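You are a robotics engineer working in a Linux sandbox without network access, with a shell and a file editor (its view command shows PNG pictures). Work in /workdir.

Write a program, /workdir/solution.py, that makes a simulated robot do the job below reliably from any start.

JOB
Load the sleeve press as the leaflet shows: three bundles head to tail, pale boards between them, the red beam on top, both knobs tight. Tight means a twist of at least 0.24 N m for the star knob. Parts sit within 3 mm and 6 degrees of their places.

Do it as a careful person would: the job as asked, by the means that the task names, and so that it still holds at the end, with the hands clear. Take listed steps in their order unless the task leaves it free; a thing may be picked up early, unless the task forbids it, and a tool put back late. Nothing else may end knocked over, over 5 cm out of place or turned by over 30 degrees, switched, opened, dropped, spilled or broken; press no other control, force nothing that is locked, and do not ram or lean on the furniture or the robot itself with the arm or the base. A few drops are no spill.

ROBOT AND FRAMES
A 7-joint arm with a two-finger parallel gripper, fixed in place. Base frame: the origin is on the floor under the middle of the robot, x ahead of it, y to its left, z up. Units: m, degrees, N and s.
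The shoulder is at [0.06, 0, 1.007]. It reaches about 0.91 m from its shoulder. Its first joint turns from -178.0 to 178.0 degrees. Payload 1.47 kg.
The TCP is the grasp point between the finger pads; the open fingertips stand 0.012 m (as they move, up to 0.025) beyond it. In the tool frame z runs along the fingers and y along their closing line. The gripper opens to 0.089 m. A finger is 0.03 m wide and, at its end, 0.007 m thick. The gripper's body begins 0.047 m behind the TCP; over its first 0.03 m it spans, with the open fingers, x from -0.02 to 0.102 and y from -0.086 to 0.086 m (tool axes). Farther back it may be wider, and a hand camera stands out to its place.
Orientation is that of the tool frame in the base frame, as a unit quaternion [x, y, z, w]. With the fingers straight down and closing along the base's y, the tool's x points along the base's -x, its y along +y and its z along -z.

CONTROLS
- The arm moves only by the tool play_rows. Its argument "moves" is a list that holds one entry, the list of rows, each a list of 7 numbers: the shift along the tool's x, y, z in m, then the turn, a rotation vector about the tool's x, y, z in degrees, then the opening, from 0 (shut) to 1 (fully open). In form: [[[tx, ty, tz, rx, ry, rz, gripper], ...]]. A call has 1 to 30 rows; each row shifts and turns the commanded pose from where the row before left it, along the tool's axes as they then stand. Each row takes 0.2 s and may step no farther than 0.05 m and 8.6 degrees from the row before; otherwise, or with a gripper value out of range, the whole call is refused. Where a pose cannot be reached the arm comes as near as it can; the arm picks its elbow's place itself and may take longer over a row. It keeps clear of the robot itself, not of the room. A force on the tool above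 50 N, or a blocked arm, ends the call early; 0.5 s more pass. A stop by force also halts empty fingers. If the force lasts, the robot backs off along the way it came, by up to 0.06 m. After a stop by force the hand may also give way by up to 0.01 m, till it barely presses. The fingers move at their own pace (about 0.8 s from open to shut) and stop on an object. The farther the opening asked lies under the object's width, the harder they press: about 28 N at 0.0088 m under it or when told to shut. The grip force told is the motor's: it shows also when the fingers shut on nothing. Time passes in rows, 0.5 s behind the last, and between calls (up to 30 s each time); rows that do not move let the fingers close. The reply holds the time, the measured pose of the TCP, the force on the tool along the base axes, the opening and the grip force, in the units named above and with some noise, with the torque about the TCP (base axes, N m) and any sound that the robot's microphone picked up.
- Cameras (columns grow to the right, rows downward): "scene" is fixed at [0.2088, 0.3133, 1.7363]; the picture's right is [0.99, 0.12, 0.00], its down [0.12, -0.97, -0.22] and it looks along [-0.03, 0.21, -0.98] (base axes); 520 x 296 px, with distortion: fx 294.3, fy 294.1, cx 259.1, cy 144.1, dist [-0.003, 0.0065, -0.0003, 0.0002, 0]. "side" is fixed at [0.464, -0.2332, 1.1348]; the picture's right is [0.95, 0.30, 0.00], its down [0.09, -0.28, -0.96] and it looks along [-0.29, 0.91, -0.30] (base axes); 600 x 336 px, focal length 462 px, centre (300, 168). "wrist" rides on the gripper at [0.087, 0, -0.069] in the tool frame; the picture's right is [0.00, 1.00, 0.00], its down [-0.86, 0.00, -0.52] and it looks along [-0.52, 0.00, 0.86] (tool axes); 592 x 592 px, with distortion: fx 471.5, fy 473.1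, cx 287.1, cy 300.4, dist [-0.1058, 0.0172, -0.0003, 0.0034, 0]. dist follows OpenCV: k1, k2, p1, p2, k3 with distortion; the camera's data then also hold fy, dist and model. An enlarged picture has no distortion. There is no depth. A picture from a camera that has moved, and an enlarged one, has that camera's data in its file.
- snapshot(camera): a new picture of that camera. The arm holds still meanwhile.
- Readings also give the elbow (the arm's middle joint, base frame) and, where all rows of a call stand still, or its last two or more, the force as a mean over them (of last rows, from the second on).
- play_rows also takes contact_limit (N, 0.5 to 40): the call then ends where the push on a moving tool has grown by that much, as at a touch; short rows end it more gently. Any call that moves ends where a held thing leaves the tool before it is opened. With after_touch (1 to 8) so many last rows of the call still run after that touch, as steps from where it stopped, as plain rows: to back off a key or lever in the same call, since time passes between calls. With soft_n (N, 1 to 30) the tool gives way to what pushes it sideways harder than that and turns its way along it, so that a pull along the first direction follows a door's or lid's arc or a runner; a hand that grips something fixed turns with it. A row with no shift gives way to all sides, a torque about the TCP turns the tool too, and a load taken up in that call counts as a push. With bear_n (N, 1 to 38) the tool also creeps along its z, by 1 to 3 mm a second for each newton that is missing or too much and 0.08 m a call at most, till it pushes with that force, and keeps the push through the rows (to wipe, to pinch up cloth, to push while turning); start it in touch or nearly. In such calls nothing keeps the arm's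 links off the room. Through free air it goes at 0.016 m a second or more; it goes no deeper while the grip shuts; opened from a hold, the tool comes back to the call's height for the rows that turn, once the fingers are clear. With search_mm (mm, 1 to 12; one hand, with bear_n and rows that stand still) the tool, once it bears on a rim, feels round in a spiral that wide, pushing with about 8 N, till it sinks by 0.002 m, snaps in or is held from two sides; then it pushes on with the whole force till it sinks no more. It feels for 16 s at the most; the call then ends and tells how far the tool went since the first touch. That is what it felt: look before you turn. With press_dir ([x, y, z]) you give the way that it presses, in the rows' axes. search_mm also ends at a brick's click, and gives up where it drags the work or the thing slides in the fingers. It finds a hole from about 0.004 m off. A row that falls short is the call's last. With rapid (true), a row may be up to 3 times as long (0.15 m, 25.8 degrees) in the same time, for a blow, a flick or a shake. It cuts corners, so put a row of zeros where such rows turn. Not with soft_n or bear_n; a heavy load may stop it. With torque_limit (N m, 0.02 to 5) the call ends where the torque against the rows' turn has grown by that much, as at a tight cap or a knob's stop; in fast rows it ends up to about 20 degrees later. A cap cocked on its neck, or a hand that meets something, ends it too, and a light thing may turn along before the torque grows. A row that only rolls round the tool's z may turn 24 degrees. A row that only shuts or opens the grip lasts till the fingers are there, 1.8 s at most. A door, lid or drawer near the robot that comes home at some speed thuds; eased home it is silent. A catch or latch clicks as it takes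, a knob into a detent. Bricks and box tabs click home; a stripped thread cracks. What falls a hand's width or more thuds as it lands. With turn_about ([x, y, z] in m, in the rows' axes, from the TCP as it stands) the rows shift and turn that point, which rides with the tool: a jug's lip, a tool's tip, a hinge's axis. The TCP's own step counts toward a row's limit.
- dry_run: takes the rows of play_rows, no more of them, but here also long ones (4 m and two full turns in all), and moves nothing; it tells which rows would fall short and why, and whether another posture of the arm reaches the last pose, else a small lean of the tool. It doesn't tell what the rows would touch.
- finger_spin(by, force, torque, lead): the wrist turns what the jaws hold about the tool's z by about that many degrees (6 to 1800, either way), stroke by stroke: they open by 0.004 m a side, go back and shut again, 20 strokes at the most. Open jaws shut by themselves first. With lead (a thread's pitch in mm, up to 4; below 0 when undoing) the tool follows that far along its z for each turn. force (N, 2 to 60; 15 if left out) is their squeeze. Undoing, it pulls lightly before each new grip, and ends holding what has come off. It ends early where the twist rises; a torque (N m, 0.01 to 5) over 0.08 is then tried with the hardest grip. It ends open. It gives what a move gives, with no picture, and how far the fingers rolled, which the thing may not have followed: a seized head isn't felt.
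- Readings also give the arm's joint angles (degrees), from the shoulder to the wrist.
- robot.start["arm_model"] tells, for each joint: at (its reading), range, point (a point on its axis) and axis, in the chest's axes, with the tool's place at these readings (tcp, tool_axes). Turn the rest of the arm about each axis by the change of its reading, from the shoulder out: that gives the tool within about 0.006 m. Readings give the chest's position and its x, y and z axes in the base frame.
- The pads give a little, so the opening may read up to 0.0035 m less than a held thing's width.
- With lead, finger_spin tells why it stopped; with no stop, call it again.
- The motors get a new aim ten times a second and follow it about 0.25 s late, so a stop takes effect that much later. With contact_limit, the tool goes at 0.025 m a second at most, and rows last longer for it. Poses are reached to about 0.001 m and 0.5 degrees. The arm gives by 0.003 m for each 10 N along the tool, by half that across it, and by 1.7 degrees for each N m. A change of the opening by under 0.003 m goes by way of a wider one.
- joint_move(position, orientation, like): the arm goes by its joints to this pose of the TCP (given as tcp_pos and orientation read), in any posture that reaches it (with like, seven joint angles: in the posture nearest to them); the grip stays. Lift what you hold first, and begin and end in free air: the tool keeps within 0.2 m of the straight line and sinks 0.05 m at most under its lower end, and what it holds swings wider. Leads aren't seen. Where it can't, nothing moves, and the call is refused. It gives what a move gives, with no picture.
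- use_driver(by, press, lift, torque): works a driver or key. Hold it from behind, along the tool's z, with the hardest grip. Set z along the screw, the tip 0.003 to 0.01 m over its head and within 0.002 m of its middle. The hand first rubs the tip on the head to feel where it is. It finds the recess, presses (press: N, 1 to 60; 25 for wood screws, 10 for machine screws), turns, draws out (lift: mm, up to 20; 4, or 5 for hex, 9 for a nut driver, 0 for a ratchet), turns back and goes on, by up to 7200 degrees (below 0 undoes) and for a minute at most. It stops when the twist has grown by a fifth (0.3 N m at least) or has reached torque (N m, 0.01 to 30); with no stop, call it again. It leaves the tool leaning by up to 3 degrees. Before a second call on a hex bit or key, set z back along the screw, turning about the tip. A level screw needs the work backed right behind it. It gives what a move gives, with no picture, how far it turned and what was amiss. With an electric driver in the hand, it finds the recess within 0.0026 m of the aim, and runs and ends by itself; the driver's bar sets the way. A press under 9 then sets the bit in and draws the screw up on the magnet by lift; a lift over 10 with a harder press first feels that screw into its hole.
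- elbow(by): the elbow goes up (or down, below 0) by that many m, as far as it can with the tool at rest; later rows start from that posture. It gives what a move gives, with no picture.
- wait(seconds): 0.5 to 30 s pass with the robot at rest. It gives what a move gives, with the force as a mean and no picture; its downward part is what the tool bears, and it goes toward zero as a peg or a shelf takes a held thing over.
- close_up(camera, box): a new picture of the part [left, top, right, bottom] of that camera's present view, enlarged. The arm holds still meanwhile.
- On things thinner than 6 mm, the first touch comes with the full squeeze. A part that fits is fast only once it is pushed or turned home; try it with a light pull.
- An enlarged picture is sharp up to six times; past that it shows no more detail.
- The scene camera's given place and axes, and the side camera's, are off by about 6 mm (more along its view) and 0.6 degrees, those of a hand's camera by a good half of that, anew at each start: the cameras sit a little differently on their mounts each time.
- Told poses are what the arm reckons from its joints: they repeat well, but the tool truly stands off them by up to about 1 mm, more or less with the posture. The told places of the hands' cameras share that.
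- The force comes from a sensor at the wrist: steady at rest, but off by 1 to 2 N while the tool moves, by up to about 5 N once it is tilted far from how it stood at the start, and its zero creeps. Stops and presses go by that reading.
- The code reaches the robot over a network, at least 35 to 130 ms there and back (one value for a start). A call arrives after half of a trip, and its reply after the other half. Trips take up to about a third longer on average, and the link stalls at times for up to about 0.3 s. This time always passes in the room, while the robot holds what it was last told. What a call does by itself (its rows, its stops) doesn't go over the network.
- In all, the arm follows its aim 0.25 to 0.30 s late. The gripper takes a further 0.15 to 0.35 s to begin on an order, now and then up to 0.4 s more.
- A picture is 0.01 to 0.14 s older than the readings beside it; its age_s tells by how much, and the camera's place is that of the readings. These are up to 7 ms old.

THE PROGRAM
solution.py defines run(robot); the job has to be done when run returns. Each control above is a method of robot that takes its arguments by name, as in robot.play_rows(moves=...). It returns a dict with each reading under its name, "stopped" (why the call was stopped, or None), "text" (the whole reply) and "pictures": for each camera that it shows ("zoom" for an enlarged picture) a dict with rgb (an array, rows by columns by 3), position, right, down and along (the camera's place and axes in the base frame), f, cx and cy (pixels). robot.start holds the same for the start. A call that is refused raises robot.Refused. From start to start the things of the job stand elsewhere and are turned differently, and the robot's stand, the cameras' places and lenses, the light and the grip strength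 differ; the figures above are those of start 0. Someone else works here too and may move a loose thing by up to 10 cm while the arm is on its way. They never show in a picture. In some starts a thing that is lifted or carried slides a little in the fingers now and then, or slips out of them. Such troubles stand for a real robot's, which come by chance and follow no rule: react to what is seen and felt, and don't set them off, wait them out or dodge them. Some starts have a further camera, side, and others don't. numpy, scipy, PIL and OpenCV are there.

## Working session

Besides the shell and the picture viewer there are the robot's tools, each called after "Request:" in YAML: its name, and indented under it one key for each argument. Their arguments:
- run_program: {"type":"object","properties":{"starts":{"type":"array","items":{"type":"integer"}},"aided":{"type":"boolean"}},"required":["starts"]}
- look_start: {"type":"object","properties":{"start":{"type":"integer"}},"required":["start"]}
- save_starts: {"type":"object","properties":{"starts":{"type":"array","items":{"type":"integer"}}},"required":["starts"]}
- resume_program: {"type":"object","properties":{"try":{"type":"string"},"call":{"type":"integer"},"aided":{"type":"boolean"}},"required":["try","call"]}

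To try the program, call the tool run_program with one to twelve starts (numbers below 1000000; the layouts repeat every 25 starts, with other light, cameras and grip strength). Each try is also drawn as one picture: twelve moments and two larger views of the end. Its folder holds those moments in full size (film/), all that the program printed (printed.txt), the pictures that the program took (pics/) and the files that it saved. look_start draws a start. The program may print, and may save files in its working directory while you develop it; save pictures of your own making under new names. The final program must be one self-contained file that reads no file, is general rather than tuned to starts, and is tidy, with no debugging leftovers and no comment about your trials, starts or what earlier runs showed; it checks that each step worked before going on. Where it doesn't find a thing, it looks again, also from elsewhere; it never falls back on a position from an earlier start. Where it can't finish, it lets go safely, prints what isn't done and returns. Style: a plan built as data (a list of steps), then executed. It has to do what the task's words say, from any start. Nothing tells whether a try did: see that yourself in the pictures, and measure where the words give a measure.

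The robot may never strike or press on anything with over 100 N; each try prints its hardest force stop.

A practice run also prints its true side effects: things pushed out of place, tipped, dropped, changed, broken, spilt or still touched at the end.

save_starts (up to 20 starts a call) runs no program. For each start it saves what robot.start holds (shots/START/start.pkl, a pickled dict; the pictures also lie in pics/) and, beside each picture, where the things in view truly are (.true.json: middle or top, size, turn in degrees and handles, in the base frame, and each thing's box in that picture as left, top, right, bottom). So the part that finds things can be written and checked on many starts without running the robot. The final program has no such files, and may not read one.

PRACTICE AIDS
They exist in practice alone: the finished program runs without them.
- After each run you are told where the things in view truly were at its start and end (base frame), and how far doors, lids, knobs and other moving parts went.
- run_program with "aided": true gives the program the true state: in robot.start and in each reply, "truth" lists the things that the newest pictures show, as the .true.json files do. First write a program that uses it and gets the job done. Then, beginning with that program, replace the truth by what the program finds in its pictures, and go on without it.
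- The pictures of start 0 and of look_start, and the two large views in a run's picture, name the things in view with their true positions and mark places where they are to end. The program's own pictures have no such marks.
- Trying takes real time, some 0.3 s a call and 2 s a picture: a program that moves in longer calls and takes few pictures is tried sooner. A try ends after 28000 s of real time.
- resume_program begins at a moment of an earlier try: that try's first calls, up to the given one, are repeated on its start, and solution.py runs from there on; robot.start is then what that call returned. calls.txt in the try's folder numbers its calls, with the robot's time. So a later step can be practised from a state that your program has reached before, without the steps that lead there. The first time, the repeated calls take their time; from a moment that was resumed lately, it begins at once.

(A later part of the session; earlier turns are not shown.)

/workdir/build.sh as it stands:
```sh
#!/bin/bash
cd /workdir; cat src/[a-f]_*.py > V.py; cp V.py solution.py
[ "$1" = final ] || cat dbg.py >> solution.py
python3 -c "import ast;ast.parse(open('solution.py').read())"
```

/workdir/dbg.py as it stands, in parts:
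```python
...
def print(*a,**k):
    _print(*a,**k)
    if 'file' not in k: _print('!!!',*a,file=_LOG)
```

Request:
run_program:
  starts: [6001,7002,7014,7027,7029,7045,7089,7120,7132]

```text
start 6001: the program ran to its end; ended at 878 s after 340 calls; force stops 0; side effects: none; picture: runs/043_start6001/film.png
truly, at the start (base frame, m): yellow strapped bundle middle [0.437, 0.51, 0.762], turned -87.0 degrees; pale pressing board middle [0.605, 0.582, 0.767], turned 0.0 degrees; yellow strapped bundle middle [0.437, 0.32, 0.762], turned -92.0 degrees; pale pressing board middle [0.605, 0.497, 0.767], turned 0.0 degrees; yellow strapped bundle middle [0.437, 0.13, 0.762], turned -86.0 degrees; red beam middle [0.605, 0.145, 0.77], turned 0.0 degrees; star knob middle [0.548, 0.043, 0.762], turned -24.0 degrees; star knob middle [0.651, 0.048, 0.762], turned -136.0 degrees
truly, at the end (base frame, m): yellow strapped bundle middle [0.586, 0.321, 0.778], turned -90.0 degrees; pale pressing board middle [0.585, 0.321, 0.823], turned 90.0 degrees; yellow strapped bundle middle [0.585, 0.321, 0.808], turned 90.0 degrees; pale pressing board middle [0.586, 0.321, 0.793], turned 90.0 degrees; yellow strapped bundle middle [0.586, 0.321, 0.838], turned -90.0 degrees; red beam middle [0.586, 0.321, 0.856], turned 90.0 degrees; star knob middle [0.585, 0.226, 0.875], turned 51.0 degrees; star knob middle [0.585, 0.414, 0.875], turned -12.0 degrees; iron press bed middle [0.585, 0.32, 0.816], turned -90.0 degrees; press kit board middle [0.555, 0.32, 0.751], turned -90.0 degrees; press leaflet middle [0.911, 0.267, 0.873], turned -95.0 degrees
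lay the first board: the part slipped out of the fingers
lay the second bundle, wide end to the left: the part slipped out of the fingers
lay the second board: the part slipped out of the fingers
The press is loaded and both knobs are tight.

start 7002: the program ran to its end; ended at 967 s after 358 calls; force stops 0; side effects: none; picture: runs/043_start7002/film.png
truly, at the start (base frame, m): yellow strapped bundle middle [0.387, 0.51, 0.762], turned -87.0 degrees; pale pressing board middle [0.555, 0.582, 0.767], turned 0.0 degrees; yellow strapped bundle middle [0.417, 0.33, 0.762], turned -110.0 degrees; pale pressing board middle [0.555, 0.497, 0.767], turned 0.0 degrees; yellow strapped bundle middle [0.387, 0.13, 0.762], turned -86.0 degrees; red beam middle [0.555, 0.145, 0.77], turned 0.0 degrees; star knob middle [0.505, 0.06, 0.762], turned -90.0 degrees; star knob middle [0.579, 0.055, 0.762], turned -57.0 degrees
truly, at the end (base frame, m): yellow strapped bundle middle [0.536, 0.32, 0.778], turned -90.0 degrees; pale pressing board middle [0.536, 0.32, 0.823], turned 90.0 degrees; yellow strapped bundle middle [0.536, 0.321, 0.808], turned 90.0 degrees; pale pressing board middle [0.536, 0.32, 0.793], turned 90.0 degrees; yellow strapped bundle middle [0.536, 0.321, 0.838], turned -90.0 degrees; red beam middle [0.536, 0.321, 0.856], turned 90.0 degrees; star knob middle [0.535, 0.414, 0.875], turned 25.0 degrees; star knob middle [0.535, 0.226, 0.875], turned 104.0 degrees; iron press bed middle [0.535, 0.32, 0.816], turned -90.0 degrees; press kit board middle [0.505, 0.32, 0.751], turned -90.0 degrees; press leaflet middle [0.849, 0.273, 0.873], turned -98.0 degrees
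set a knob on the right rod: the part slipped out of the fingers
set a knob on the right rod: the part slipped out of the fingers
The press is loaded and both knobs are tight.

start 7014: the program ran to its end; ended at 844 s after 316 calls; force stops 0; side effects: none; picture: runs/043_start7014/film.png
truly, at the start (base frame, m): yellow strapped bundle middle [0.387, 0.46, 0.762], turned -87.0 degrees; pale pressing board middle [0.555, 0.532, 0.767], turned 0.0 degrees; yellow strapped bundle middle [0.387, 0.27, 0.762], turned -92.0 degrees; pale pressing board middle [0.555, 0.447, 0.767], turned 0.0 degrees; yellow strapped bundle middle [0.387, 0.08, 0.762], turned -86.0 degrees; red beam middle [0.555, 0.095, 0.77], turned 0.0 degrees; star knob middle [0.505, 0.01, 0.762], turned -90.0 degrees; star knob middle [0.59, 0.01, 0.762], turned -90.0 degrees; iron press bed middle [0.535, 0.27, 0.816], turned -90.0 degrees
truly, at the end (base frame, m): yellow strapped bundle middle [0.535, 0.27, 0.778], turned -90.0 degrees; pale pressing board middle [0.535, 0.271, 0.823], turned 90.0 degrees; yellow strapped bundle middle [0.535, 0.27, 0.808], turned 90.0 degrees; pale pressing board middle [0.535, 0.271, 0.793], turned 90.0 degrees; yellow strapped bundle middle [0.535, 0.271, 0.838], turned -90.0 degrees; red beam middle [0.536, 0.27, 0.856], turned 90.0 degrees; star knob middle [0.534, 0.176, 0.875], turned 20.0 degrees; star knob middle [0.535, 0.364, 0.875], turned 21.0 degrees; iron press bed middle [0.535, 0.27, 0.816], turned -90.0 degrees; press kit board middle [0.505, 0.27, 0.751], turned -90.0 degrees; press leaflet middle [0.852, 0.344, 0.873], turned -87.0 degrees
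lay the first bundle, wide end to the right: the part slipped out of the fingers
set a knob on the right rod: the knob isn't seen as it was
The press is loaded and both knobs are tight.

start 7027: the program ran to its end; ended at 733 s after 258 calls; force stops 0; side effects: none; picture: runs/043_start7027/film.png
truly, at the start (base frame, m): yellow strapped bundle middle [0.387, 0.51, 0.762], turned -87.0 degrees; pale pressing board middle [0.555, 0.582, 0.767], turned 0.0 degrees; yellow strapped bundle middle [0.417, 0.33, 0.762], turned -110.0 degrees; pale pressing board middle [0.555, 0.497, 0.767], turned 0.0 degrees; yellow strapped bundle middle [0.387, 0.13, 0.762], turned -86.0 degrees; red beam middle [0.555, 0.145, 0.77], turned 0.0 degrees; star knob middle [0.505, 0.06, 0.762], turned -90.0 degrees; star knob middle [0.579, 0.055, 0.762], turned -57.0 degrees
truly, at the end (base frame, m): yellow strapped bundle middle [0.536, 0.321, 0.778], turned -90.0 degrees; pale pressing board middle [0.536, 0.321, 0.823], turned 90.0 degrees; yellow strapped bundle middle [0.536, 0.321, 0.808], turned 90.0 degrees; pale pressing board middle [0.536, 0.321, 0.793], turned 90.0 degrees; yellow strapped bundle middle [0.537, 0.321, 0.838], turned -90.0 degrees; red beam middle [0.536, 0.321, 0.857], turned 90.0 degrees; star knob middle [0.536, 0.414, 0.875], turned 44.0 degrees; star knob middle [0.535, 0.226, 0.875], turned 15.0 degrees; iron press bed middle [0.535, 0.32, 0.816], turned -90.0 degrees; press kit board middle [0.505, 0.32, 0.751], turned -90.0 degrees; press leaflet middle [0.849, 0.273, 0.873], turned -98.0 degrees
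The press is loaded and both knobs are tight.

start 7029: the program ran to its end; ended at 741 s after 260 calls; force stops 0; side effects: none; picture: runs/043_start7029/film.png
truly, at the start (base frame, m): yellow strapped bundle middle [0.387, 0.46, 0.762], turned -87.0 degrees; pale pressing board middle [0.555, 0.532, 0.767], turned 0.0 degrees; yellow strapped bundle middle [0.387, 0.27, 0.762], turned -92.0 degrees; pale pressing board middle [0.555, 0.447, 0.767], turned 0.0 degrees; yellow strapped bundle middle [0.387, 0.08, 0.762], turned -86.0 degrees; red beam middle [0.555, 0.095, 0.77], turned 0.0 degrees; star knob middle [0.505, 0.01, 0.762], turned -90.0 degrees; star knob middle [0.59, 0.01, 0.762], turned -90.0 degrees
truly, at the end (base frame, m): yellow strapped bundle middle [0.537, 0.27, 0.778], turned -90.0 degrees; pale pressing board middle [0.536, 0.27, 0.823], turned 90.0 degrees; yellow strapped bundle middle [0.535, 0.271, 0.808], turned 90.0 degrees; pale pressing board middle [0.536, 0.27, 0.793], turned 90.0 degrees; yellow strapped bundle middle [0.536, 0.272, 0.838], turned -90.0 degrees; red beam middle [0.536, 0.271, 0.856], turned 90.0 degrees; star knob middle [0.535, 0.364, 0.875], turned 24.0 degrees; star knob middle [0.535, 0.176, 0.875], turned -12.0 degrees; iron press bed middle [0.535, 0.27, 0.816], turned -90.0 degrees; press kit board middle [0.505, 0.27, 0.751], turned -90.0 degrees; press leaflet middle [0.817, 0.142, 0.873], turned -95.0 degrees
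The press is loaded and both knobs are tight.

start 7045: the program ran to its end; ended at 797 s after 311 calls; force stops 0; side effects: none; picture: runs/043_start7045/film.png
truly, at the start (base frame, m): yellow strapped bundle middle [0.387, 0.41, 0.762], turned -87.0 degrees; pale pressing board middle [0.555, 0.482, 0.767], turned 0.0 degrees; yellow strapped bundle middle [0.397, 0.217, 0.762], turned -154.0 degrees; pale pressing board middle [0.555, 0.397, 0.767], turned 0.0 degrees; yellow strapped bundle middle [0.387, 0.03, 0.762], turned -86.0 degrees; red beam middle [0.555, 0.045, 0.77], turned 0.0 degrees; star knob middle [0.505, -0.04, 0.762], turned -90.0 degrees; star knob middle [0.59, -0.04, 0.762], turned -90.0 degrees; iron press bed middle [0.535, 0.22, 0.816], turned -90.0 degrees; press kit board middle [0.505, 0.22, 0.751], turned -90.0 degrees
truly, at the end (base frame, m): yellow strapped bundle middle [0.536, 0.22, 0.778], turned -90.0 degrees; pale pressing board middle [0.535, 0.221, 0.823], turned 90.0 degrees; yellow strapped bundle middle [0.535, 0.219, 0.808], turned 90.0 degrees; pale pressing board middle [0.535, 0.22, 0.793], turned 90.0 degrees; yellow strapped bundle middle [0.536, 0.22, 0.838], turned -90.0 degrees; red beam middle [0.535, 0.221, 0.856], turned 90.0 degrees; star knob middle [0.535, 0.126, 0.875], turned -3.0 degrees; star knob middle [0.535, 0.314, 0.875], turned 39.0 degrees; iron press bed middle [0.535, 0.22, 0.816], turned -90.0 degrees; press kit board middle [0.505, 0.22, 0.751], turned -90.0 degrees; press leaflet middle [0.817, 0.13, 0.873], turned -93.0 degrees
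lay the second bundle, wide end to the left: the part slipped out of the fingers
The press is loaded and both knobs are tight.

start 7089: the program ran to its end; ended at 746 s after 258 calls; force stops 0; side effects: none; picture: runs/043_start7089/film.png
truly, at the start (base frame, m): yellow strapped bundle middle [0.387, 0.46, 0.762], turned -87.0 degrees; pale pressing board middle [0.555, 0.532, 0.767], turned 0.0 degrees; yellow strapped bundle middle [0.387, 0.27, 0.762], turned -92.0 degrees; pale pressing board middle [0.555, 0.447, 0.767], turned 0.0 degrees; yellow strapped bundle middle [0.387, 0.08, 0.762], turned -86.0 degrees; red beam middle [0.555, 0.095, 0.77], turned 0.0 degrees; star knob middle [0.505, 0.01, 0.762], turned -90.0 degrees; star knob middle [0.59, 0.01, 0.762], turned -90.0 degrees
truly, at the end (base frame, m): yellow strapped bundle middle [0.536, 0.271, 0.778], turned -90.0 degrees; pale pressing board middle [0.535, 0.271, 0.823], turned 90.0 degrees; yellow strapped bundle middle [0.535, 0.271, 0.808], turned 90.0 degrees; pale pressing board middle [0.536, 0.27, 0.793], turned 90.0 degrees; yellow strapped bundle middle [0.536, 0.271, 0.838], turned -90.0 degrees; red beam middle [0.535, 0.27, 0.857], turned 90.0 degrees; star knob middle [0.535, 0.364, 0.875], turned 25.0 degrees; star knob middle [0.535, 0.176, 0.875], turned 1.0 degrees; iron press bed middle [0.535, 0.27, 0.816], turned -90.0 degrees; press kit board middle [0.505, 0.27, 0.751], turned -90.0 degrees; press leaflet middle [0.852, 0.344, 0.873], turned -87.0 degrees
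The press is loaded and both knobs are tight.

start 7120: the program ran to its end; ended at 736 s after 276 calls; force stops 0; side effects: none; picture: runs/043_start7120/film.png
truly, at the start (base frame, m): yellow strapped bundle middle [0.387, 0.41, 0.762], turned -87.0 degrees; pale pressing board middle [0.555, 0.482, 0.767], turned 0.0 degrees; yellow strapped bundle middle [0.397, 0.217, 0.762], turned -154.0 degrees; pale pressing board middle [0.555, 0.397, 0.767], turned 0.0 degrees; yellow strapped bundle middle [0.387, 0.03, 0.762], turned -86.0 degrees; red beam middle [0.555, 0.045, 0.77], turned 0.0 degrees; star knob middle [0.505, -0.04, 0.762], turned -90.0 degrees; star knob middle [0.59, -0.04, 0.762], turned -90.0 degrees
truly, at the end (base frame, m): yellow strapped bundle middle [0.536, 0.221, 0.778], turned -90.0 degrees; pale pressing board middle [0.535, 0.222, 0.823], turned 90.0 degrees; yellow strapped bundle middle [0.536, 0.221, 0.808], turned 90.0 degrees; pale pressing board middle [0.536, 0.22, 0.793], turned 90.0 degrees; yellow strapped bundle middle [0.536, 0.221, 0.838], turned -90.0 degrees; red beam middle [0.536, 0.221, 0.856], turned 90.0 degrees; star knob middle [0.535, 0.314, 0.875], turned 27.0 degrees; star knob middle [0.535, 0.126, 0.875], turned -4.0 degrees; iron press bed middle [0.535, 0.22, 0.816], turned -90.0 degrees; press kit board middle [0.505, 0.22, 0.751], turned -90.0 degrees; press leaflet middle [0.817, 0.131, 0.873], turned -93.0 degrees
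The press is loaded and both knobs are tight.

start 7132: the program ran to its end; ended at 742 s after 268 calls; force stops 0; side effects: none; picture: runs/043_start7132/film.png
truly, at the start (base frame, m): yellow strapped bundle middle [0.125, 0.634, 0.762], turned -42.0 degrees; pale pressing board middle [0.193, 0.804, 0.767], turned 45.0 degrees; yellow strapped bundle middle [0.286, 0.492, 0.762], turned -158.0 degrees; pale pressing board middle [0.253, 0.744, 0.767], turned 45.0 degrees; yellow strapped bundle middle [0.394, 0.366, 0.762], turned -41.0 degrees; red beam middle [0.502, 0.495, 0.77], turned 45.0 degrees; star knob middle [0.527, 0.4, 0.762], turned -45.0 degrees; star knob middle [0.587, 0.46, 0.762], turned -45.0 degrees
truly, at the end (base frame, m): yellow strapped bundle middle [0.365, 0.605, 0.778], turned -45.0 degrees; pale pressing board middle [0.365, 0.605, 0.823], turned 135.0 degrees; yellow strapped bundle middle [0.364, 0.605, 0.808], turned 135.0 degrees; pale pressing board middle [0.365, 0.606, 0.793], turned 135.0 degrees; yellow strapped bundle middle [0.365, 0.606, 0.838], turned -45.0 degrees; red beam middle [0.364, 0.606, 0.857], turned 135.0 degrees; star knob middle [0.298, 0.671, 0.875], turned 73.0 degrees; star knob middle [0.431, 0.539, 0.875], turned 26.0 degrees; iron press bed middle [0.364, 0.605, 0.816], turned -45.0 degrees; press kit board middle [0.343, 0.584, 0.751], turned -45.0 degrees; press leaflet middle [0.645, 0.79, 0.873], turned -45.0 degrees
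The press is loaded and both knobs are tight.
```

```bash
cd /workdir && for d in runs/043_*; do echo "$d: $(grep -c joint_move $d/dbg.txt) unwinds; first: $(grep -m1 -E '^  [0-9]+ t' $d/dbg.txt | awk '{print $3,$4}') $(grep -m1 -oE 'J\[[^]]*\]' $d/dbg.txt); refused: $(grep -c refused $d/dbg.txt)"; done
python3 - <<'EOF'
import re,numpy as np
L=[l for l in open('/workdir/runs/043_start7045/dbg.txt') if ' J[' in l]
R=[]
for l in L:
    p=np.float64(re.search(r'\[(\S+) (\S+) (\S+) \| h(\S+) t(\S+)\]',l).groups()); F=np.float64(re.search(r'F\[(.*?)\]',l)[1].split(','))
    R.append((p,F,l.split()[0],l.split()[2]))
print('farthest towards leaflet:',[(r[2],r[3],r[0].round().tolist(),r[1].tolist()) for r in sorted(R[1:],key=lambda r:-r[0][1])[:4]])
print('largest side forces:',[(r[2],r[3],r[1].tolist()) for r in sorted(R,key=lambda r:-np.hypot(*r[1][:2]))[:4]])
EOF
grep -h -A6 'press leaflet' shots/{20,7020,7045,7070,7095,7120,7145}/pics/000_scene.true.json | tr -d ' \n' | grep -oE 'pressleaflet","centre":\[[^]]*\]' ; python3 sm.py 043 | grep -E 'spins' | cut -c1-100
```

```text
runs/043_start6001: 4 unwinds; first: unwind<travel<face joint_move J[0, -29, -1, 128, 0, 80, -120]; refused: 0
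runs/043_start7002: 10 unwinds; first: unwind<travel<face joint_move J[0, -25, -1, 123, 0, 82, -120]; refused: 0
runs/043_start7014: 4 unwinds; first: unwind<travel<face joint_move J[-1, -6, -1, 102, 0, 83, -120]; refused: 0
runs/043_start7027: 2 unwinds; first: unwind<travel<face joint_move J[-12, -21, 1, 122, 0, 79, 120]; refused: 0
runs/043_start7029: 2 unwinds; first: unwind<travel<face joint_move J[-13, -28, 1, 126, 0, 83, 119]; refused: 0
runs/043_start7045: 6 unwinds; first: unwind<travel<face joint_move J[5, -28, -1, 124, 0, 84, -120]; refused: 0
runs/043_start7089: 3 unwinds; first: move<travel<travel 30 J[0, -14, 39, 127, -13, 43, 49]; refused: 0
runs/043_start7120: 3 unwinds; first: unwind<travel<face joint_move J[-15, -28, 1, 123, 0, 85, 119]; refused: 0
runs/043_start7132: 4 unwinds; first: unwind<travel<face joint_move J[15, -19, -1, 130, -1, 68, -120]; refused: 0
farthest towards leaflet: [('126', 'move<travel<travel', [33.0, 104.0, 223.0, -155.0, 20.0], [0.4, -0.1, -0.6]), ('37', 'move<travel<travel', [36.0, 90.0, 225.0, -180.0, 20.0], [1.4, 0.0, -0.2]), ('222', 'move<approach<travel', [260.0, 55.0, 116.0, 80.0, 0.0], [-0.3, -0.3, 0.5]), ('221', 'move<travel<travel', [260.0, 55.0, 157.0, 80.0, 0.0], [-0.4, 0.1, 0.5])]
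largest side forces: [('243', 'set_knob<carry_out<carry_out', [-2.6, -2.0, 6.7]), ('268', 'set_knob<carry_out<carry_out', [-1.8, 0.3, 7.2]), ('22', 'move<approach<travel', [1.5, -0.6, -0.1]), ('116', 'move<travel<travel', [1.6, -0.1, 0.9])]
pressleaflet","centre":[0.817,0.131,0.873]
pressleaflet","centre":[0.817,0.131,0.873]
pressleaflet","centre":[0.817,0.131,0.873]
 spins L1060 L754 R1060 R754 R263:A L214:A R16:A L1:A
 spins L1060 L754 R1050 R764 R263:A L223:A R58:A L1:A
 spins L1080 L734 R1060 R754 R264:A L254:A R163:A L1:A
 spins L1060 L754 R1060 R754 R289:A L237:A R29:A L1:A
 spins L1060 L754 R1060 R754 R265:A L255:A R15:A L1:A
 spins L1060 L754 R1050 R764 R278:A L254:A R1:A L1:A
 spins L1060 L754 R1060 R754 R262:A L289:A R1:A L1:A
 spins L1060 L754 R1050 R764 R279:A L221:A R1:A L7:A
 spins L1060 L754 R1070 R744 R263:A L209:A R1:A L1:A
```

```bash
cd /workdir && ./build.sh final && awk 'length>120' solution.py; cp -r src src_bak9; md5sum solution.py; python3 -c "
import random; random.seed(44); L=list(range(25)); random.shuffle(L); L+=[1,20,14,4,2,7,5,8,21,6,18]
S=[25*random.randrange(400,39999)+l for l in L]; print(S[:12]); print(S[12:24]); print(S[24:])" | tee /tmp/final_starts.txt
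```

```text
4016a5290d0dfe13803355c379c466ef  solution.py
[473220, 270586, 193519, 847240, 124785, 974396, 165049, 452356, 526779, 186483, 484652, 67339]
[574523, 642222, 166976, 791993, 790050, 322234, 318982, 223062, 433280, 416253, 90617, 81191]
[724938, 71976, 548470, 615414, 781479, 753227, 976607, 895605, 256708, 392196, 802081, 756418]
```

Request:
run_program:
  starts: [473220,270586,193519,847240,124785,974396,165049,452356,526779,186483,484652,67339]

```text
start 473220: the program ran to its end; ended at 1122 s after 444 calls; force stops 0; side effects: none; picture: runs/044_start473220/film.png
truly, at the start (base frame, m): yellow strapped bundle middle [0.387, 0.41, 0.762], turned -87.0 degrees; pale pressing board middle [0.555, 0.482, 0.767], turned 0.0 degrees; yellow strapped bundle middle [0.397, 0.217, 0.762], turned -154.0 degrees; pale pressing board middle [0.555, 0.397, 0.767], turned 0.0 degrees; yellow strapped bundle middle [0.387, 0.03, 0.762], turned -86.0 degrees; red beam middle [0.555, 0.045, 0.77], turned 0.0 degrees; star knob middle [0.505, -0.04, 0.762], turned -90.0 degrees; star knob middle [0.59, -0.04, 0.762], turned -90.0 degrees; press kit board middle [0.505, 0.22, 0.751], turned -90.0 degrees; iron press bed middle [0.535, 0.22, 0.816], turned -90.0 degrees
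truly, at the end (base frame, m): yellow strapped bundle middle [0.536, 0.22, 0.778], turned -90.0 degrees; pale pressing board middle [0.536, 0.221, 0.823], turned 90.0 degrees; yellow strapped bundle middle [0.536, 0.22, 0.808], turned 90.0 degrees; pale pressing board middle [0.536, 0.221, 0.793], turned 90.0 degrees; yellow strapped bundle middle [0.536, 0.221, 0.838], turned -90.0 degrees; red beam middle [0.536, 0.221, 0.857], turned 90.0 degrees; star knob middle [0.535, 0.126, 0.875], turned -147.0 degrees; star knob middle [0.535, 0.314, 0.875], turned 44.0 degrees; iron press bed middle [0.535, 0.22, 0.816], turned -90.0 degrees; press kit board middle [0.505, 0.22, 0.751], turned -90.0 degrees; press leaflet middle [0.817, 0.131, 0.873], turned -93.0 degrees
lay the second bundle, wide end to the left: the part slipped out of the fingers
set a knob on the right rod: the part slipped out of the fingers
set a knob on the right rod: the knob isn't seen as it was
set a knob on the right rod: the part slipped out of the fingers
The press is loaded and both knobs are tight.

start 270586: the program ran to its end; ended at 775 s after 280 calls; force stops 0; side effects: none; picture: runs/044_start270586/film.png
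truly, at the start (base frame, m): yellow strapped bundle middle [-0.016, 0.564, 0.762], turned -42.0 degrees; pale pressing board middle [0.052, 0.733, 0.767], turned 45.0 degrees; yellow strapped bundle middle [0.118, 0.429, 0.762], turned -47.0 degrees; pale pressing board middle [0.112, 0.673, 0.767], turned 45.0 degrees; yellow strapped bundle middle [0.252, 0.295, 0.762], turned -41.0 degrees; red beam middle [0.361, 0.424, 0.77], turned 45.0 degrees; star knob middle [0.385, 0.329, 0.762], turned -45.0 degrees; star knob middle [0.445, 0.389, 0.762], turned -45.0 degrees; press kit board middle [0.202, 0.513, 0.751], turned -45.0 degrees
truly, at the end (base frame, m): yellow strapped bundle middle [0.223, 0.535, 0.778], turned -45.0 degrees; pale pressing board middle [0.223, 0.535, 0.823], turned 135.0 degrees; yellow strapped bundle middle [0.223, 0.534, 0.808], turned 135.0 degrees; pale pressing board middle [0.222, 0.534, 0.793], turned 135.0 degrees; yellow strapped bundle middle [0.223, 0.535, 0.838], turned -45.0 degrees; red beam middle [0.223, 0.535, 0.856], turned 135.0 degrees; star knob middle [0.156, 0.601, 0.875], turned 73.0 degrees; star knob middle [0.289, 0.468, 0.875], turned 33.0 degrees; iron press bed middle [0.223, 0.534, 0.816], turned -45.0 degrees; press kit board middle [0.202, 0.513, 0.751], turned -45.0 degrees; press leaflet middle [0.521, 0.685, 0.873], turned -52.0 degrees
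The press is loaded and both knobs are tight.

start 193519: the program ran to its end; ended at 797 s after 292 calls; force stops 0; side effects: none; picture: runs/044_start193519/film.png
truly, at the start (base frame, m): yellow strapped bundle middle [0.054, 0.564, 0.762], turned -42.0 degrees; pale pressing board middle [0.122, 0.733, 0.767], turned 45.0 degrees; yellow strapped bundle middle [0.189, 0.429, 0.762], turned -47.0 degrees; pale pressing board middle [0.182, 0.673, 0.767], turned 45.0 degrees; yellow strapped bundle middle [0.323, 0.295, 0.762], turned -41.0 degrees; red beam middle [0.431, 0.424, 0.77], turned 45.0 degrees; star knob middle [0.456, 0.329, 0.762], turned -45.0 degrees; star knob middle [0.506, 0.372, 0.762], turned -148.0 degrees; iron press bed middle [0.293, 0.534, 0.816], turned -45.0 degrees
truly, at the end (base frame, m): yellow strapped bundle middle [0.294, 0.535, 0.778], turned -45.0 degrees; pale pressing board middle [0.293, 0.535, 0.823], turned 135.0 degrees; yellow strapped bundle middle [0.293, 0.534, 0.808], turned 135.0 degrees; pale pressing board middle [0.294, 0.535, 0.793], turned 135.0 degrees; yellow strapped bundle middle [0.293, 0.535, 0.838], turned -45.0 degrees; red beam middle [0.294, 0.535, 0.856], turned 135.0 degrees; star knob middle [0.227, 0.601, 0.875], turned 58.0 degrees; star knob middle [0.36, 0.468, 0.875], turned -62.0 degrees; iron press bed middle [0.294, 0.534, 0.816], turned -45.0 degrees; press kit board middle [0.272, 0.513, 0.751], turned -45.0 degrees; press leaflet middle [0.524, 0.725, 0.873], turned -54.0 degrees
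lay the third bundle, wide end to the right: the part slipped out of the fingers
The press is loaded and both knobs are tight.

start 847240: the program ran to its end; ended at 825 s after 293 calls; force stops 0; side effects: none; picture: runs/044_start847240/film.png
truly, at the start (base frame, m): yellow strapped bundle middle [0.09, 0.599, 0.762], turned -42.0 degrees; pale pressing board middle [0.158, 0.769, 0.767], turned 45.0 degrees; yellow strapped bundle middle [0.224, 0.465, 0.762], turned -47.0 degrees; pale pressing board middle [0.218, 0.709, 0.767], turned 45.0 degrees; yellow strapped bundle middle [0.359, 0.33, 0.762], turned -41.0 degrees; red beam middle [0.467, 0.46, 0.77], turned 45.0 degrees; star knob middle [0.465, 0.365, 0.762], turned -78.0 degrees; star knob middle [0.544, 0.416, 0.762], turned -54.0 degrees; press kit board middle [0.308, 0.548, 0.751], turned -45.0 degrees; iron press bed middle [0.329, 0.569, 0.816], turned -45.0 degrees
truly, at the end (base frame, m): yellow strapped bundle middle [0.329, 0.57, 0.778], turned -45.0 degrees; pale pressing board middle [0.329, 0.571, 0.823], turned 135.0 degrees; yellow strapped bundle middle [0.329, 0.57, 0.808], turned 135.0 degrees; pale pressing board middle [0.329, 0.57, 0.793], turned 135.0 degrees; yellow strapped bundle middle [0.329, 0.57, 0.838], turned -45.0 degrees; red beam middle [0.33, 0.57, 0.856], turned 135.0 degrees; star knob middle [0.263, 0.636, 0.875], turned 27.0 degrees; star knob middle [0.395, 0.503, 0.875], turned 26.0 degrees; iron press bed middle [0.329, 0.57, 0.816], turned -45.0 degrees; press kit board middle [0.308, 0.548, 0.751], turned -45.0 degrees; press leaflet middle [0.536, 0.759, 0.873], turned -39.0 degrees
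lay the third bundle, wide end to the right: the bundle isn't seen as it was
The press is loaded and both knobs are tight.

start 124785: the program ran to its end; ended at 817 s after 297 calls; force stops 0; side effects: none; picture: runs/044_start124785/film.png
truly, at the start (base frame, m): yellow strapped bundle middle [0.09, 0.528, 0.762], turned -42.0 degrees; pale pressing board middle [0.158, 0.698, 0.767], turned 45.0 degrees; yellow strapped bundle middle [0.224, 0.394, 0.762], turned -47.0 degrees; pale pressing board middle [0.218, 0.638, 0.767], turned 45.0 degrees; yellow strapped bundle middle [0.359, 0.26, 0.762], turned -41.0 degrees; red beam middle [0.467, 0.389, 0.77], turned 45.0 degrees; star knob middle [0.491, 0.293, 0.762], turned -45.0 degrees; star knob middle [0.552, 0.354, 0.762], turned -45.0 degrees; iron press bed middle [0.329, 0.499, 0.816], turned -45.0 degrees; press kit board middle [0.308, 0.477, 0.751], turned -45.0 degrees
truly, at the end (base frame, m): yellow strapped bundle middle [0.33, 0.5, 0.778], turned -45.0 degrees; pale pressing board middle [0.329, 0.5, 0.823], turned 135.0 degrees; yellow strapped bundle middle [0.329, 0.499, 0.808], turned 135.0 degrees; pale pressing board middle [0.328, 0.499, 0.793], turned 135.0 degrees; yellow strapped bundle middle [0.329, 0.5, 0.838], turned -45.0 degrees; red beam middle [0.329, 0.5, 0.857], turned 135.0 degrees; star knob middle [0.396, 0.432, 0.875], turned 46.0 degrees; star knob middle [0.263, 0.566, 0.875], turned 84.0 degrees; iron press bed middle [0.329, 0.499, 0.816], turned -45.0 degrees; press kit board middle [0.308, 0.477, 0.751], turned -45.0 degrees; press leaflet middle [0.456, 0.769, 0.873], turned -44.0 degrees
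lay the first bundle, wide end to the right: the part slipped out of the fingers
The press is loaded and both knobs are tight.

start 974396: the program ran to its end; ended at 794 s after 299 calls; force stops 0; side effects: none; picture: runs/044_start974396/film.png
truly, at the start (base frame, m): yellow strapped bundle middle [0.161, 0.599, 0.762], turned -42.0 degrees; pale pressing board middle [0.228, 0.769, 0.767], turned 45.0 degrees; yellow strapped bundle middle [0.295, 0.465, 0.762], turned -47.0 degrees; pale pressing board middle [0.289, 0.709, 0.767], turned 45.0 degrees; yellow strapped bundle middle [0.429, 0.33, 0.762], turned -41.0 degrees; red beam middle [0.537, 0.46, 0.77], turned 45.0 degrees; star knob middle [0.562, 0.364, 0.762], turned -45.0 degrees; star knob middle [0.622, 0.424, 0.762], turned -45.0 degrees; press kit board middle [0.378, 0.548, 0.751], turned -45.0 degrees; iron press bed middle [0.4, 0.569, 0.816], turned -45.0 degrees
truly, at the end (base frame, m): yellow strapped bundle middle [0.4, 0.57, 0.778], turned -45.0 degrees; pale pressing board middle [0.399, 0.57, 0.823], turned 135.0 degrees; yellow strapped bundle middle [0.399, 0.57, 0.808], turned 135.0 degrees; pale pressing board middle [0.4, 0.57, 0.793], turned 135.0 degrees; yellow strapped bundle middle [0.399, 0.571, 0.838], turned -45.0 degrees; red beam middle [0.4, 0.571, 0.857], turned 135.0 degrees; star knob middle [0.333, 0.636, 0.875], turned 68.0 degrees; star knob middle [0.466, 0.503, 0.875], turned 20.0 degrees; iron press bed middle [0.4, 0.569, 0.816], turned -45.0 degrees; press kit board middle [0.378, 0.548, 0.751], turned -45.0 degrees; press leaflet middle [0.625, 0.769, 0.873], turned -34.0 degrees
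lay the first board: the part slipped out of the fingers
The press is loaded and both knobs are tight.

start 165049: the program ran to its end; ended at 766 s after 284 calls; force stops 0; side effects: none; picture: runs/044_start165049/film.png
truly, at the start (base frame, m): yellow strapped bundle middle [0.054, 0.634, 0.762], turned -42.0 degrees; pale pressing board middle [0.122, 0.804, 0.767], turned 45.0 degrees; yellow strapped bundle middle [0.177, 0.51, 0.762], turned 15.0 degrees; pale pressing board middle [0.182, 0.744, 0.767], turned 45.0 degrees; yellow strapped bundle middle [0.323, 0.366, 0.762], turned -41.0 degrees; red beam middle [0.431, 0.495, 0.77], turned 45.0 degrees; star knob middle [0.456, 0.4, 0.762], turned -45.0 degrees; star knob middle [0.516, 0.46, 0.762], turned -45.0 degrees
truly, at the end (base frame, m): yellow strapped bundle middle [0.294, 0.606, 0.778], turned -45.0 degrees; pale pressing board middle [0.294, 0.606, 0.823], turned 135.0 degrees; yellow strapped bundle middle [0.294, 0.606, 0.808], turned 135.0 degrees; pale pressing board middle [0.293, 0.606, 0.793], turned 135.0 degrees; yellow strapped bundle middle [0.294, 0.607, 0.838], turned -45.0 degrees; red beam middle [0.294, 0.606, 0.857], turned 135.0 degrees; star knob middle [0.227, 0.671, 0.875], turned 78.0 degrees; star knob middle [0.36, 0.538, 0.875], turned 29.0 degrees; iron press bed middle [0.294, 0.605, 0.816], turned -45.0 degrees; press kit board middle [0.272, 0.583, 0.751], turned -45.0 degrees; press leaflet middle [0.57, 0.747, 0.873], turned -36.0 degrees
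The press is loaded and both knobs are tight.

start 452356: the program ran to its end; ended at 803 s after 292 calls; force stops 0; side effects: none; picture: runs/044_start452356/film.png
truly, at the start (base frame, m): yellow strapped bundle middle [0.019, 0.599, 0.762], turned -42.0 degrees; pale pressing board middle [0.087, 0.769, 0.767], turned 45.0 degrees; yellow strapped bundle middle [0.196, 0.414, 0.762], turned 48.0 degrees; pale pressing board middle [0.147, 0.709, 0.767], turned 45.0 degrees; yellow strapped bundle middle [0.288, 0.33, 0.762], turned -41.0 degrees; red beam middle [0.396, 0.46, 0.77], turned 45.0 degrees; star knob middle [0.424, 0.39, 0.762], turned -5.0 degrees; star knob middle [0.491, 0.431, 0.762], turned 7.0 degrees; press kit board middle [0.237, 0.548, 0.751], turned -45.0 degrees; iron press bed middle [0.258, 0.569, 0.816], turned -45.0 degrees
truly, at the end (base frame, m): yellow strapped bundle middle [0.258, 0.57, 0.778], turned -45.0 degrees; pale pressing board middle [0.258, 0.571, 0.823], turned 135.0 degrees; yellow strapped bundle middle [0.258, 0.57, 0.808], turned 135.0 degrees; pale pressing board middle [0.258, 0.571, 0.793], turned 135.0 degrees; yellow strapped bundle middle [0.258, 0.571, 0.838], turned -45.0 degrees; red beam middle [0.259, 0.571, 0.857], turned 135.0 degrees; star knob middle [0.192, 0.636, 0.875], turned 118.0 degrees; star knob middle [0.325, 0.503, 0.875], turned 86.0 degrees; iron press bed middle [0.258, 0.57, 0.816], turned -45.0 degrees; press kit board middle [0.237, 0.548, 0.751], turned -45.0 degrees; press leaflet middle [0.419, 0.839, 0.873], turned -51.0 degrees
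The press is loaded and both knobs are tight.

start 526779: the program ran to its end; ended at 774 s after 278 calls; force stops 0; side effects: none; picture: runs/044_start526779/film.png
truly, at the start (base frame, m): yellow strapped bundle middle [0.387, 0.46, 0.762], turned -87.0 degrees; pale pressing board middle [0.555, 0.532, 0.767], turned 0.0 degrees; yellow strapped bundle middle [0.387, 0.27, 0.762], turned -92.0 degrees; pale pressing board middle [0.555, 0.447, 0.767], turned 0.0 degrees; yellow strapped bundle middle [0.387, 0.08, 0.762], turned -86.0 degrees; red beam middle [0.555, 0.095, 0.77], turned 0.0 degrees; star knob middle [0.505, 0.01, 0.762], turned -90.0 degrees; star knob middle [0.59, 0.01, 0.762], turned -90.0 degrees; iron press bed middle [0.535, 0.27, 0.816], turned -90.0 degrees; press kit board middle [0.505, 0.27, 0.751], turned -90.0 degrees; press leaflet middle [0.817, 0.142, 0.873], turned -95.0 degrees
truly, at the end (base frame, m): yellow strapped bundle middle [0.536, 0.271, 0.778], turned -90.0 degrees; pale pressing board middle [0.535, 0.272, 0.823], turned 90.0 degrees; yellow strapped bundle middle [0.535, 0.271, 0.808], turned 90.0 degrees; pale pressing board middle [0.535, 0.272, 0.793], turned 90.0 degrees; yellow strapped bundle middle [0.535, 0.271, 0.838], turned -90.0 degrees; red beam middle [0.536, 0.272, 0.856], turned 90.0 degrees; star knob middle [0.535, 0.365, 0.875], turned 18.0 degrees; star knob middle [0.535, 0.177, 0.875], turned -12.0 degrees; iron press bed middle [0.535, 0.271, 0.816], turned -90.0 degrees; press kit board middle [0.505, 0.27, 0.751], turned -90.0 degrees; press leaflet middle [0.817, 0.142, 0.873], turned -95.0 degrees
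The press is loaded and both knobs are tight.

start 186483: the program ran to its end; ended at 994 s after 397 calls; force stops 0; side effects: none; picture: runs/044_start186483/film.png
truly, at the start (base frame, m): yellow strapped bundle middle [0.125, 0.634, 0.762], turned -42.0 degrees; pale pressing board middle [0.193, 0.804, 0.767], turned 45.0 degrees; yellow strapped bundle middle [0.26, 0.5, 0.762], turned -47.0 degrees; pale pressing board middle [0.253, 0.744, 0.767], turned 45.0 degrees; yellow strapped bundle middle [0.394, 0.366, 0.762], turned -41.0 degrees; red beam middle [0.502, 0.495, 0.77], turned 45.0 degrees; star knob middle [0.527, 0.4, 0.762], turned -45.0 degrees; star knob middle [0.587, 0.46, 0.762], turned -45.0 degrees
truly, at the end (base frame, m): yellow strapped bundle middle [0.365, 0.606, 0.778], turned -45.0 degrees; pale pressing board middle [0.365, 0.605, 0.823], turned 135.0 degrees; yellow strapped bundle middle [0.364, 0.606, 0.808], turned 135.0 degrees; pale pressing board middle [0.365, 0.606, 0.793], turned 135.0 degrees; yellow strapped bundle middle [0.364, 0.606, 0.838], turned -45.0 degrees; red beam middle [0.365, 0.605, 0.856], turned 135.0 degrees; star knob middle [0.431, 0.538, 0.875], turned 24.0 degrees; star knob middle [0.298, 0.672, 0.875], turned 77.0 degrees; iron press bed middle [0.364, 0.605, 0.816], turned -45.0 degrees; press kit board middle [0.343, 0.584, 0.751], turned -45.0 degrees; press leaflet middle [0.501, 0.875, 0.873], turned -52.0 degrees
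lay the first board: the part slipped out of the fingers
lay the second bundle, wide end to the left: the bundle isn't seen as it was
lay the second board: the part slipped out of the fingers
lay the second board: the part slipped out of the fingers
lay the third bundle, wide end to the right: the part slipped out of the fingers
The press is loaded and both knobs are tight.

start 484652: the program ran to its end; ended at 763 s after 289 calls; force stops 0; side effects: none; picture: runs/044_start484652/film.png
truly, at the start (base frame, m): yellow strapped bundle middle [0.387, 0.51, 0.762], turned -87.0 degrees; pale pressing board middle [0.555, 0.582, 0.767], turned 0.0 degrees; yellow strapped bundle middle [0.417, 0.33, 0.762], turned -110.0 degrees; pale pressing board middle [0.555, 0.497, 0.767], turned 0.0 degrees; yellow strapped bundle middle [0.387, 0.13, 0.762], turned -86.0 degrees; red beam middle [0.555, 0.145, 0.77], turned 0.0 degrees; star knob middle [0.505, 0.06, 0.762], turned -90.0 degrees; star knob middle [0.579, 0.055, 0.762], turned -57.0 degrees; iron press bed middle [0.535, 0.32, 0.816], turned -90.0 degrees; press kit board middle [0.505, 0.32, 0.751], turned -90.0 degrees
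truly, at the end (base frame, m): yellow strapped bundle middle [0.536, 0.32, 0.778], turned -90.0 degrees; pale pressing board middle [0.536, 0.321, 0.823], turned 90.0 degrees; yellow strapped bundle middle [0.535, 0.321, 0.808], turned 90.0 degrees; pale pressing board middle [0.536, 0.32, 0.793], turned 90.0 degrees; yellow strapped bundle middle [0.536, 0.321, 0.838], turned -90.0 degrees; red beam middle [0.535, 0.321, 0.856], turned 90.0 degrees; star knob middle [0.535, 0.414, 0.875], turned 20.0 degrees; star knob middle [0.535, 0.226, 0.875], turned 26.0 degrees; iron press bed middle [0.535, 0.32, 0.816], turned -90.0 degrees; press kit board middle [0.505, 0.32, 0.751], turned -90.0 degrees; press leaflet middle [0.849, 0.273, 0.873], turned -98.0 degrees
The press is loaded and both knobs are tight.

start 67339: the program ran to its end; ended at 752 s after 277 calls; force stops 0; side effects: none; picture: runs/044_start67339/film.png
truly, at the start (base frame, m): yellow strapped bundle middle [0.387, 0.46, 0.762], turned -87.0 degrees; pale pressing board middle [0.555, 0.532, 0.767], turned 0.0 degrees; yellow strapped bundle middle [0.387, 0.27, 0.762], turned -92.0 degrees; pale pressing board middle [0.555, 0.447, 0.767], turned 0.0 degrees; yellow strapped bundle middle [0.387, 0.08, 0.762], turned -86.0 degrees; red beam middle [0.555, 0.095, 0.77], turned 0.0 degrees; star knob middle [0.505, 0.01, 0.762], turned -90.0 degrees; star knob middle [0.59, 0.01, 0.762], turned -90.0 degrees; iron press bed middle [0.535, 0.27, 0.816], turned -90.0 degrees; press kit board middle [0.505, 0.27, 0.751], turned -90.0 degrees
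truly, at the end (base frame, m): yellow strapped bundle middle [0.536, 0.27, 0.778], turned -90.0 degrees; pale pressing board middle [0.536, 0.271, 0.823], turned 90.0 degrees; yellow strapped bundle middle [0.536, 0.271, 0.808], turned 90.0 degrees; pale pressing board middle [0.536, 0.271, 0.793], turned 90.0 degrees; yellow strapped bundle middle [0.535, 0.271, 0.838], turned -90.0 degrees; red beam middle [0.535, 0.27, 0.856], turned 90.0 degrees; star knob middle [0.535, 0.176, 0.875], turned -11.0 degrees; star knob middle [0.535, 0.364, 0.875], turned 25.0 degrees; iron press bed middle [0.535, 0.27, 0.816], turned -90.0 degrees; press kit board middle [0.505, 0.27, 0.751], turned -90.0 degrees; press leaflet middle [0.852, 0.344, 0.873], turned -87.0 degrees
The press is loaded and both knobs are tight.
```

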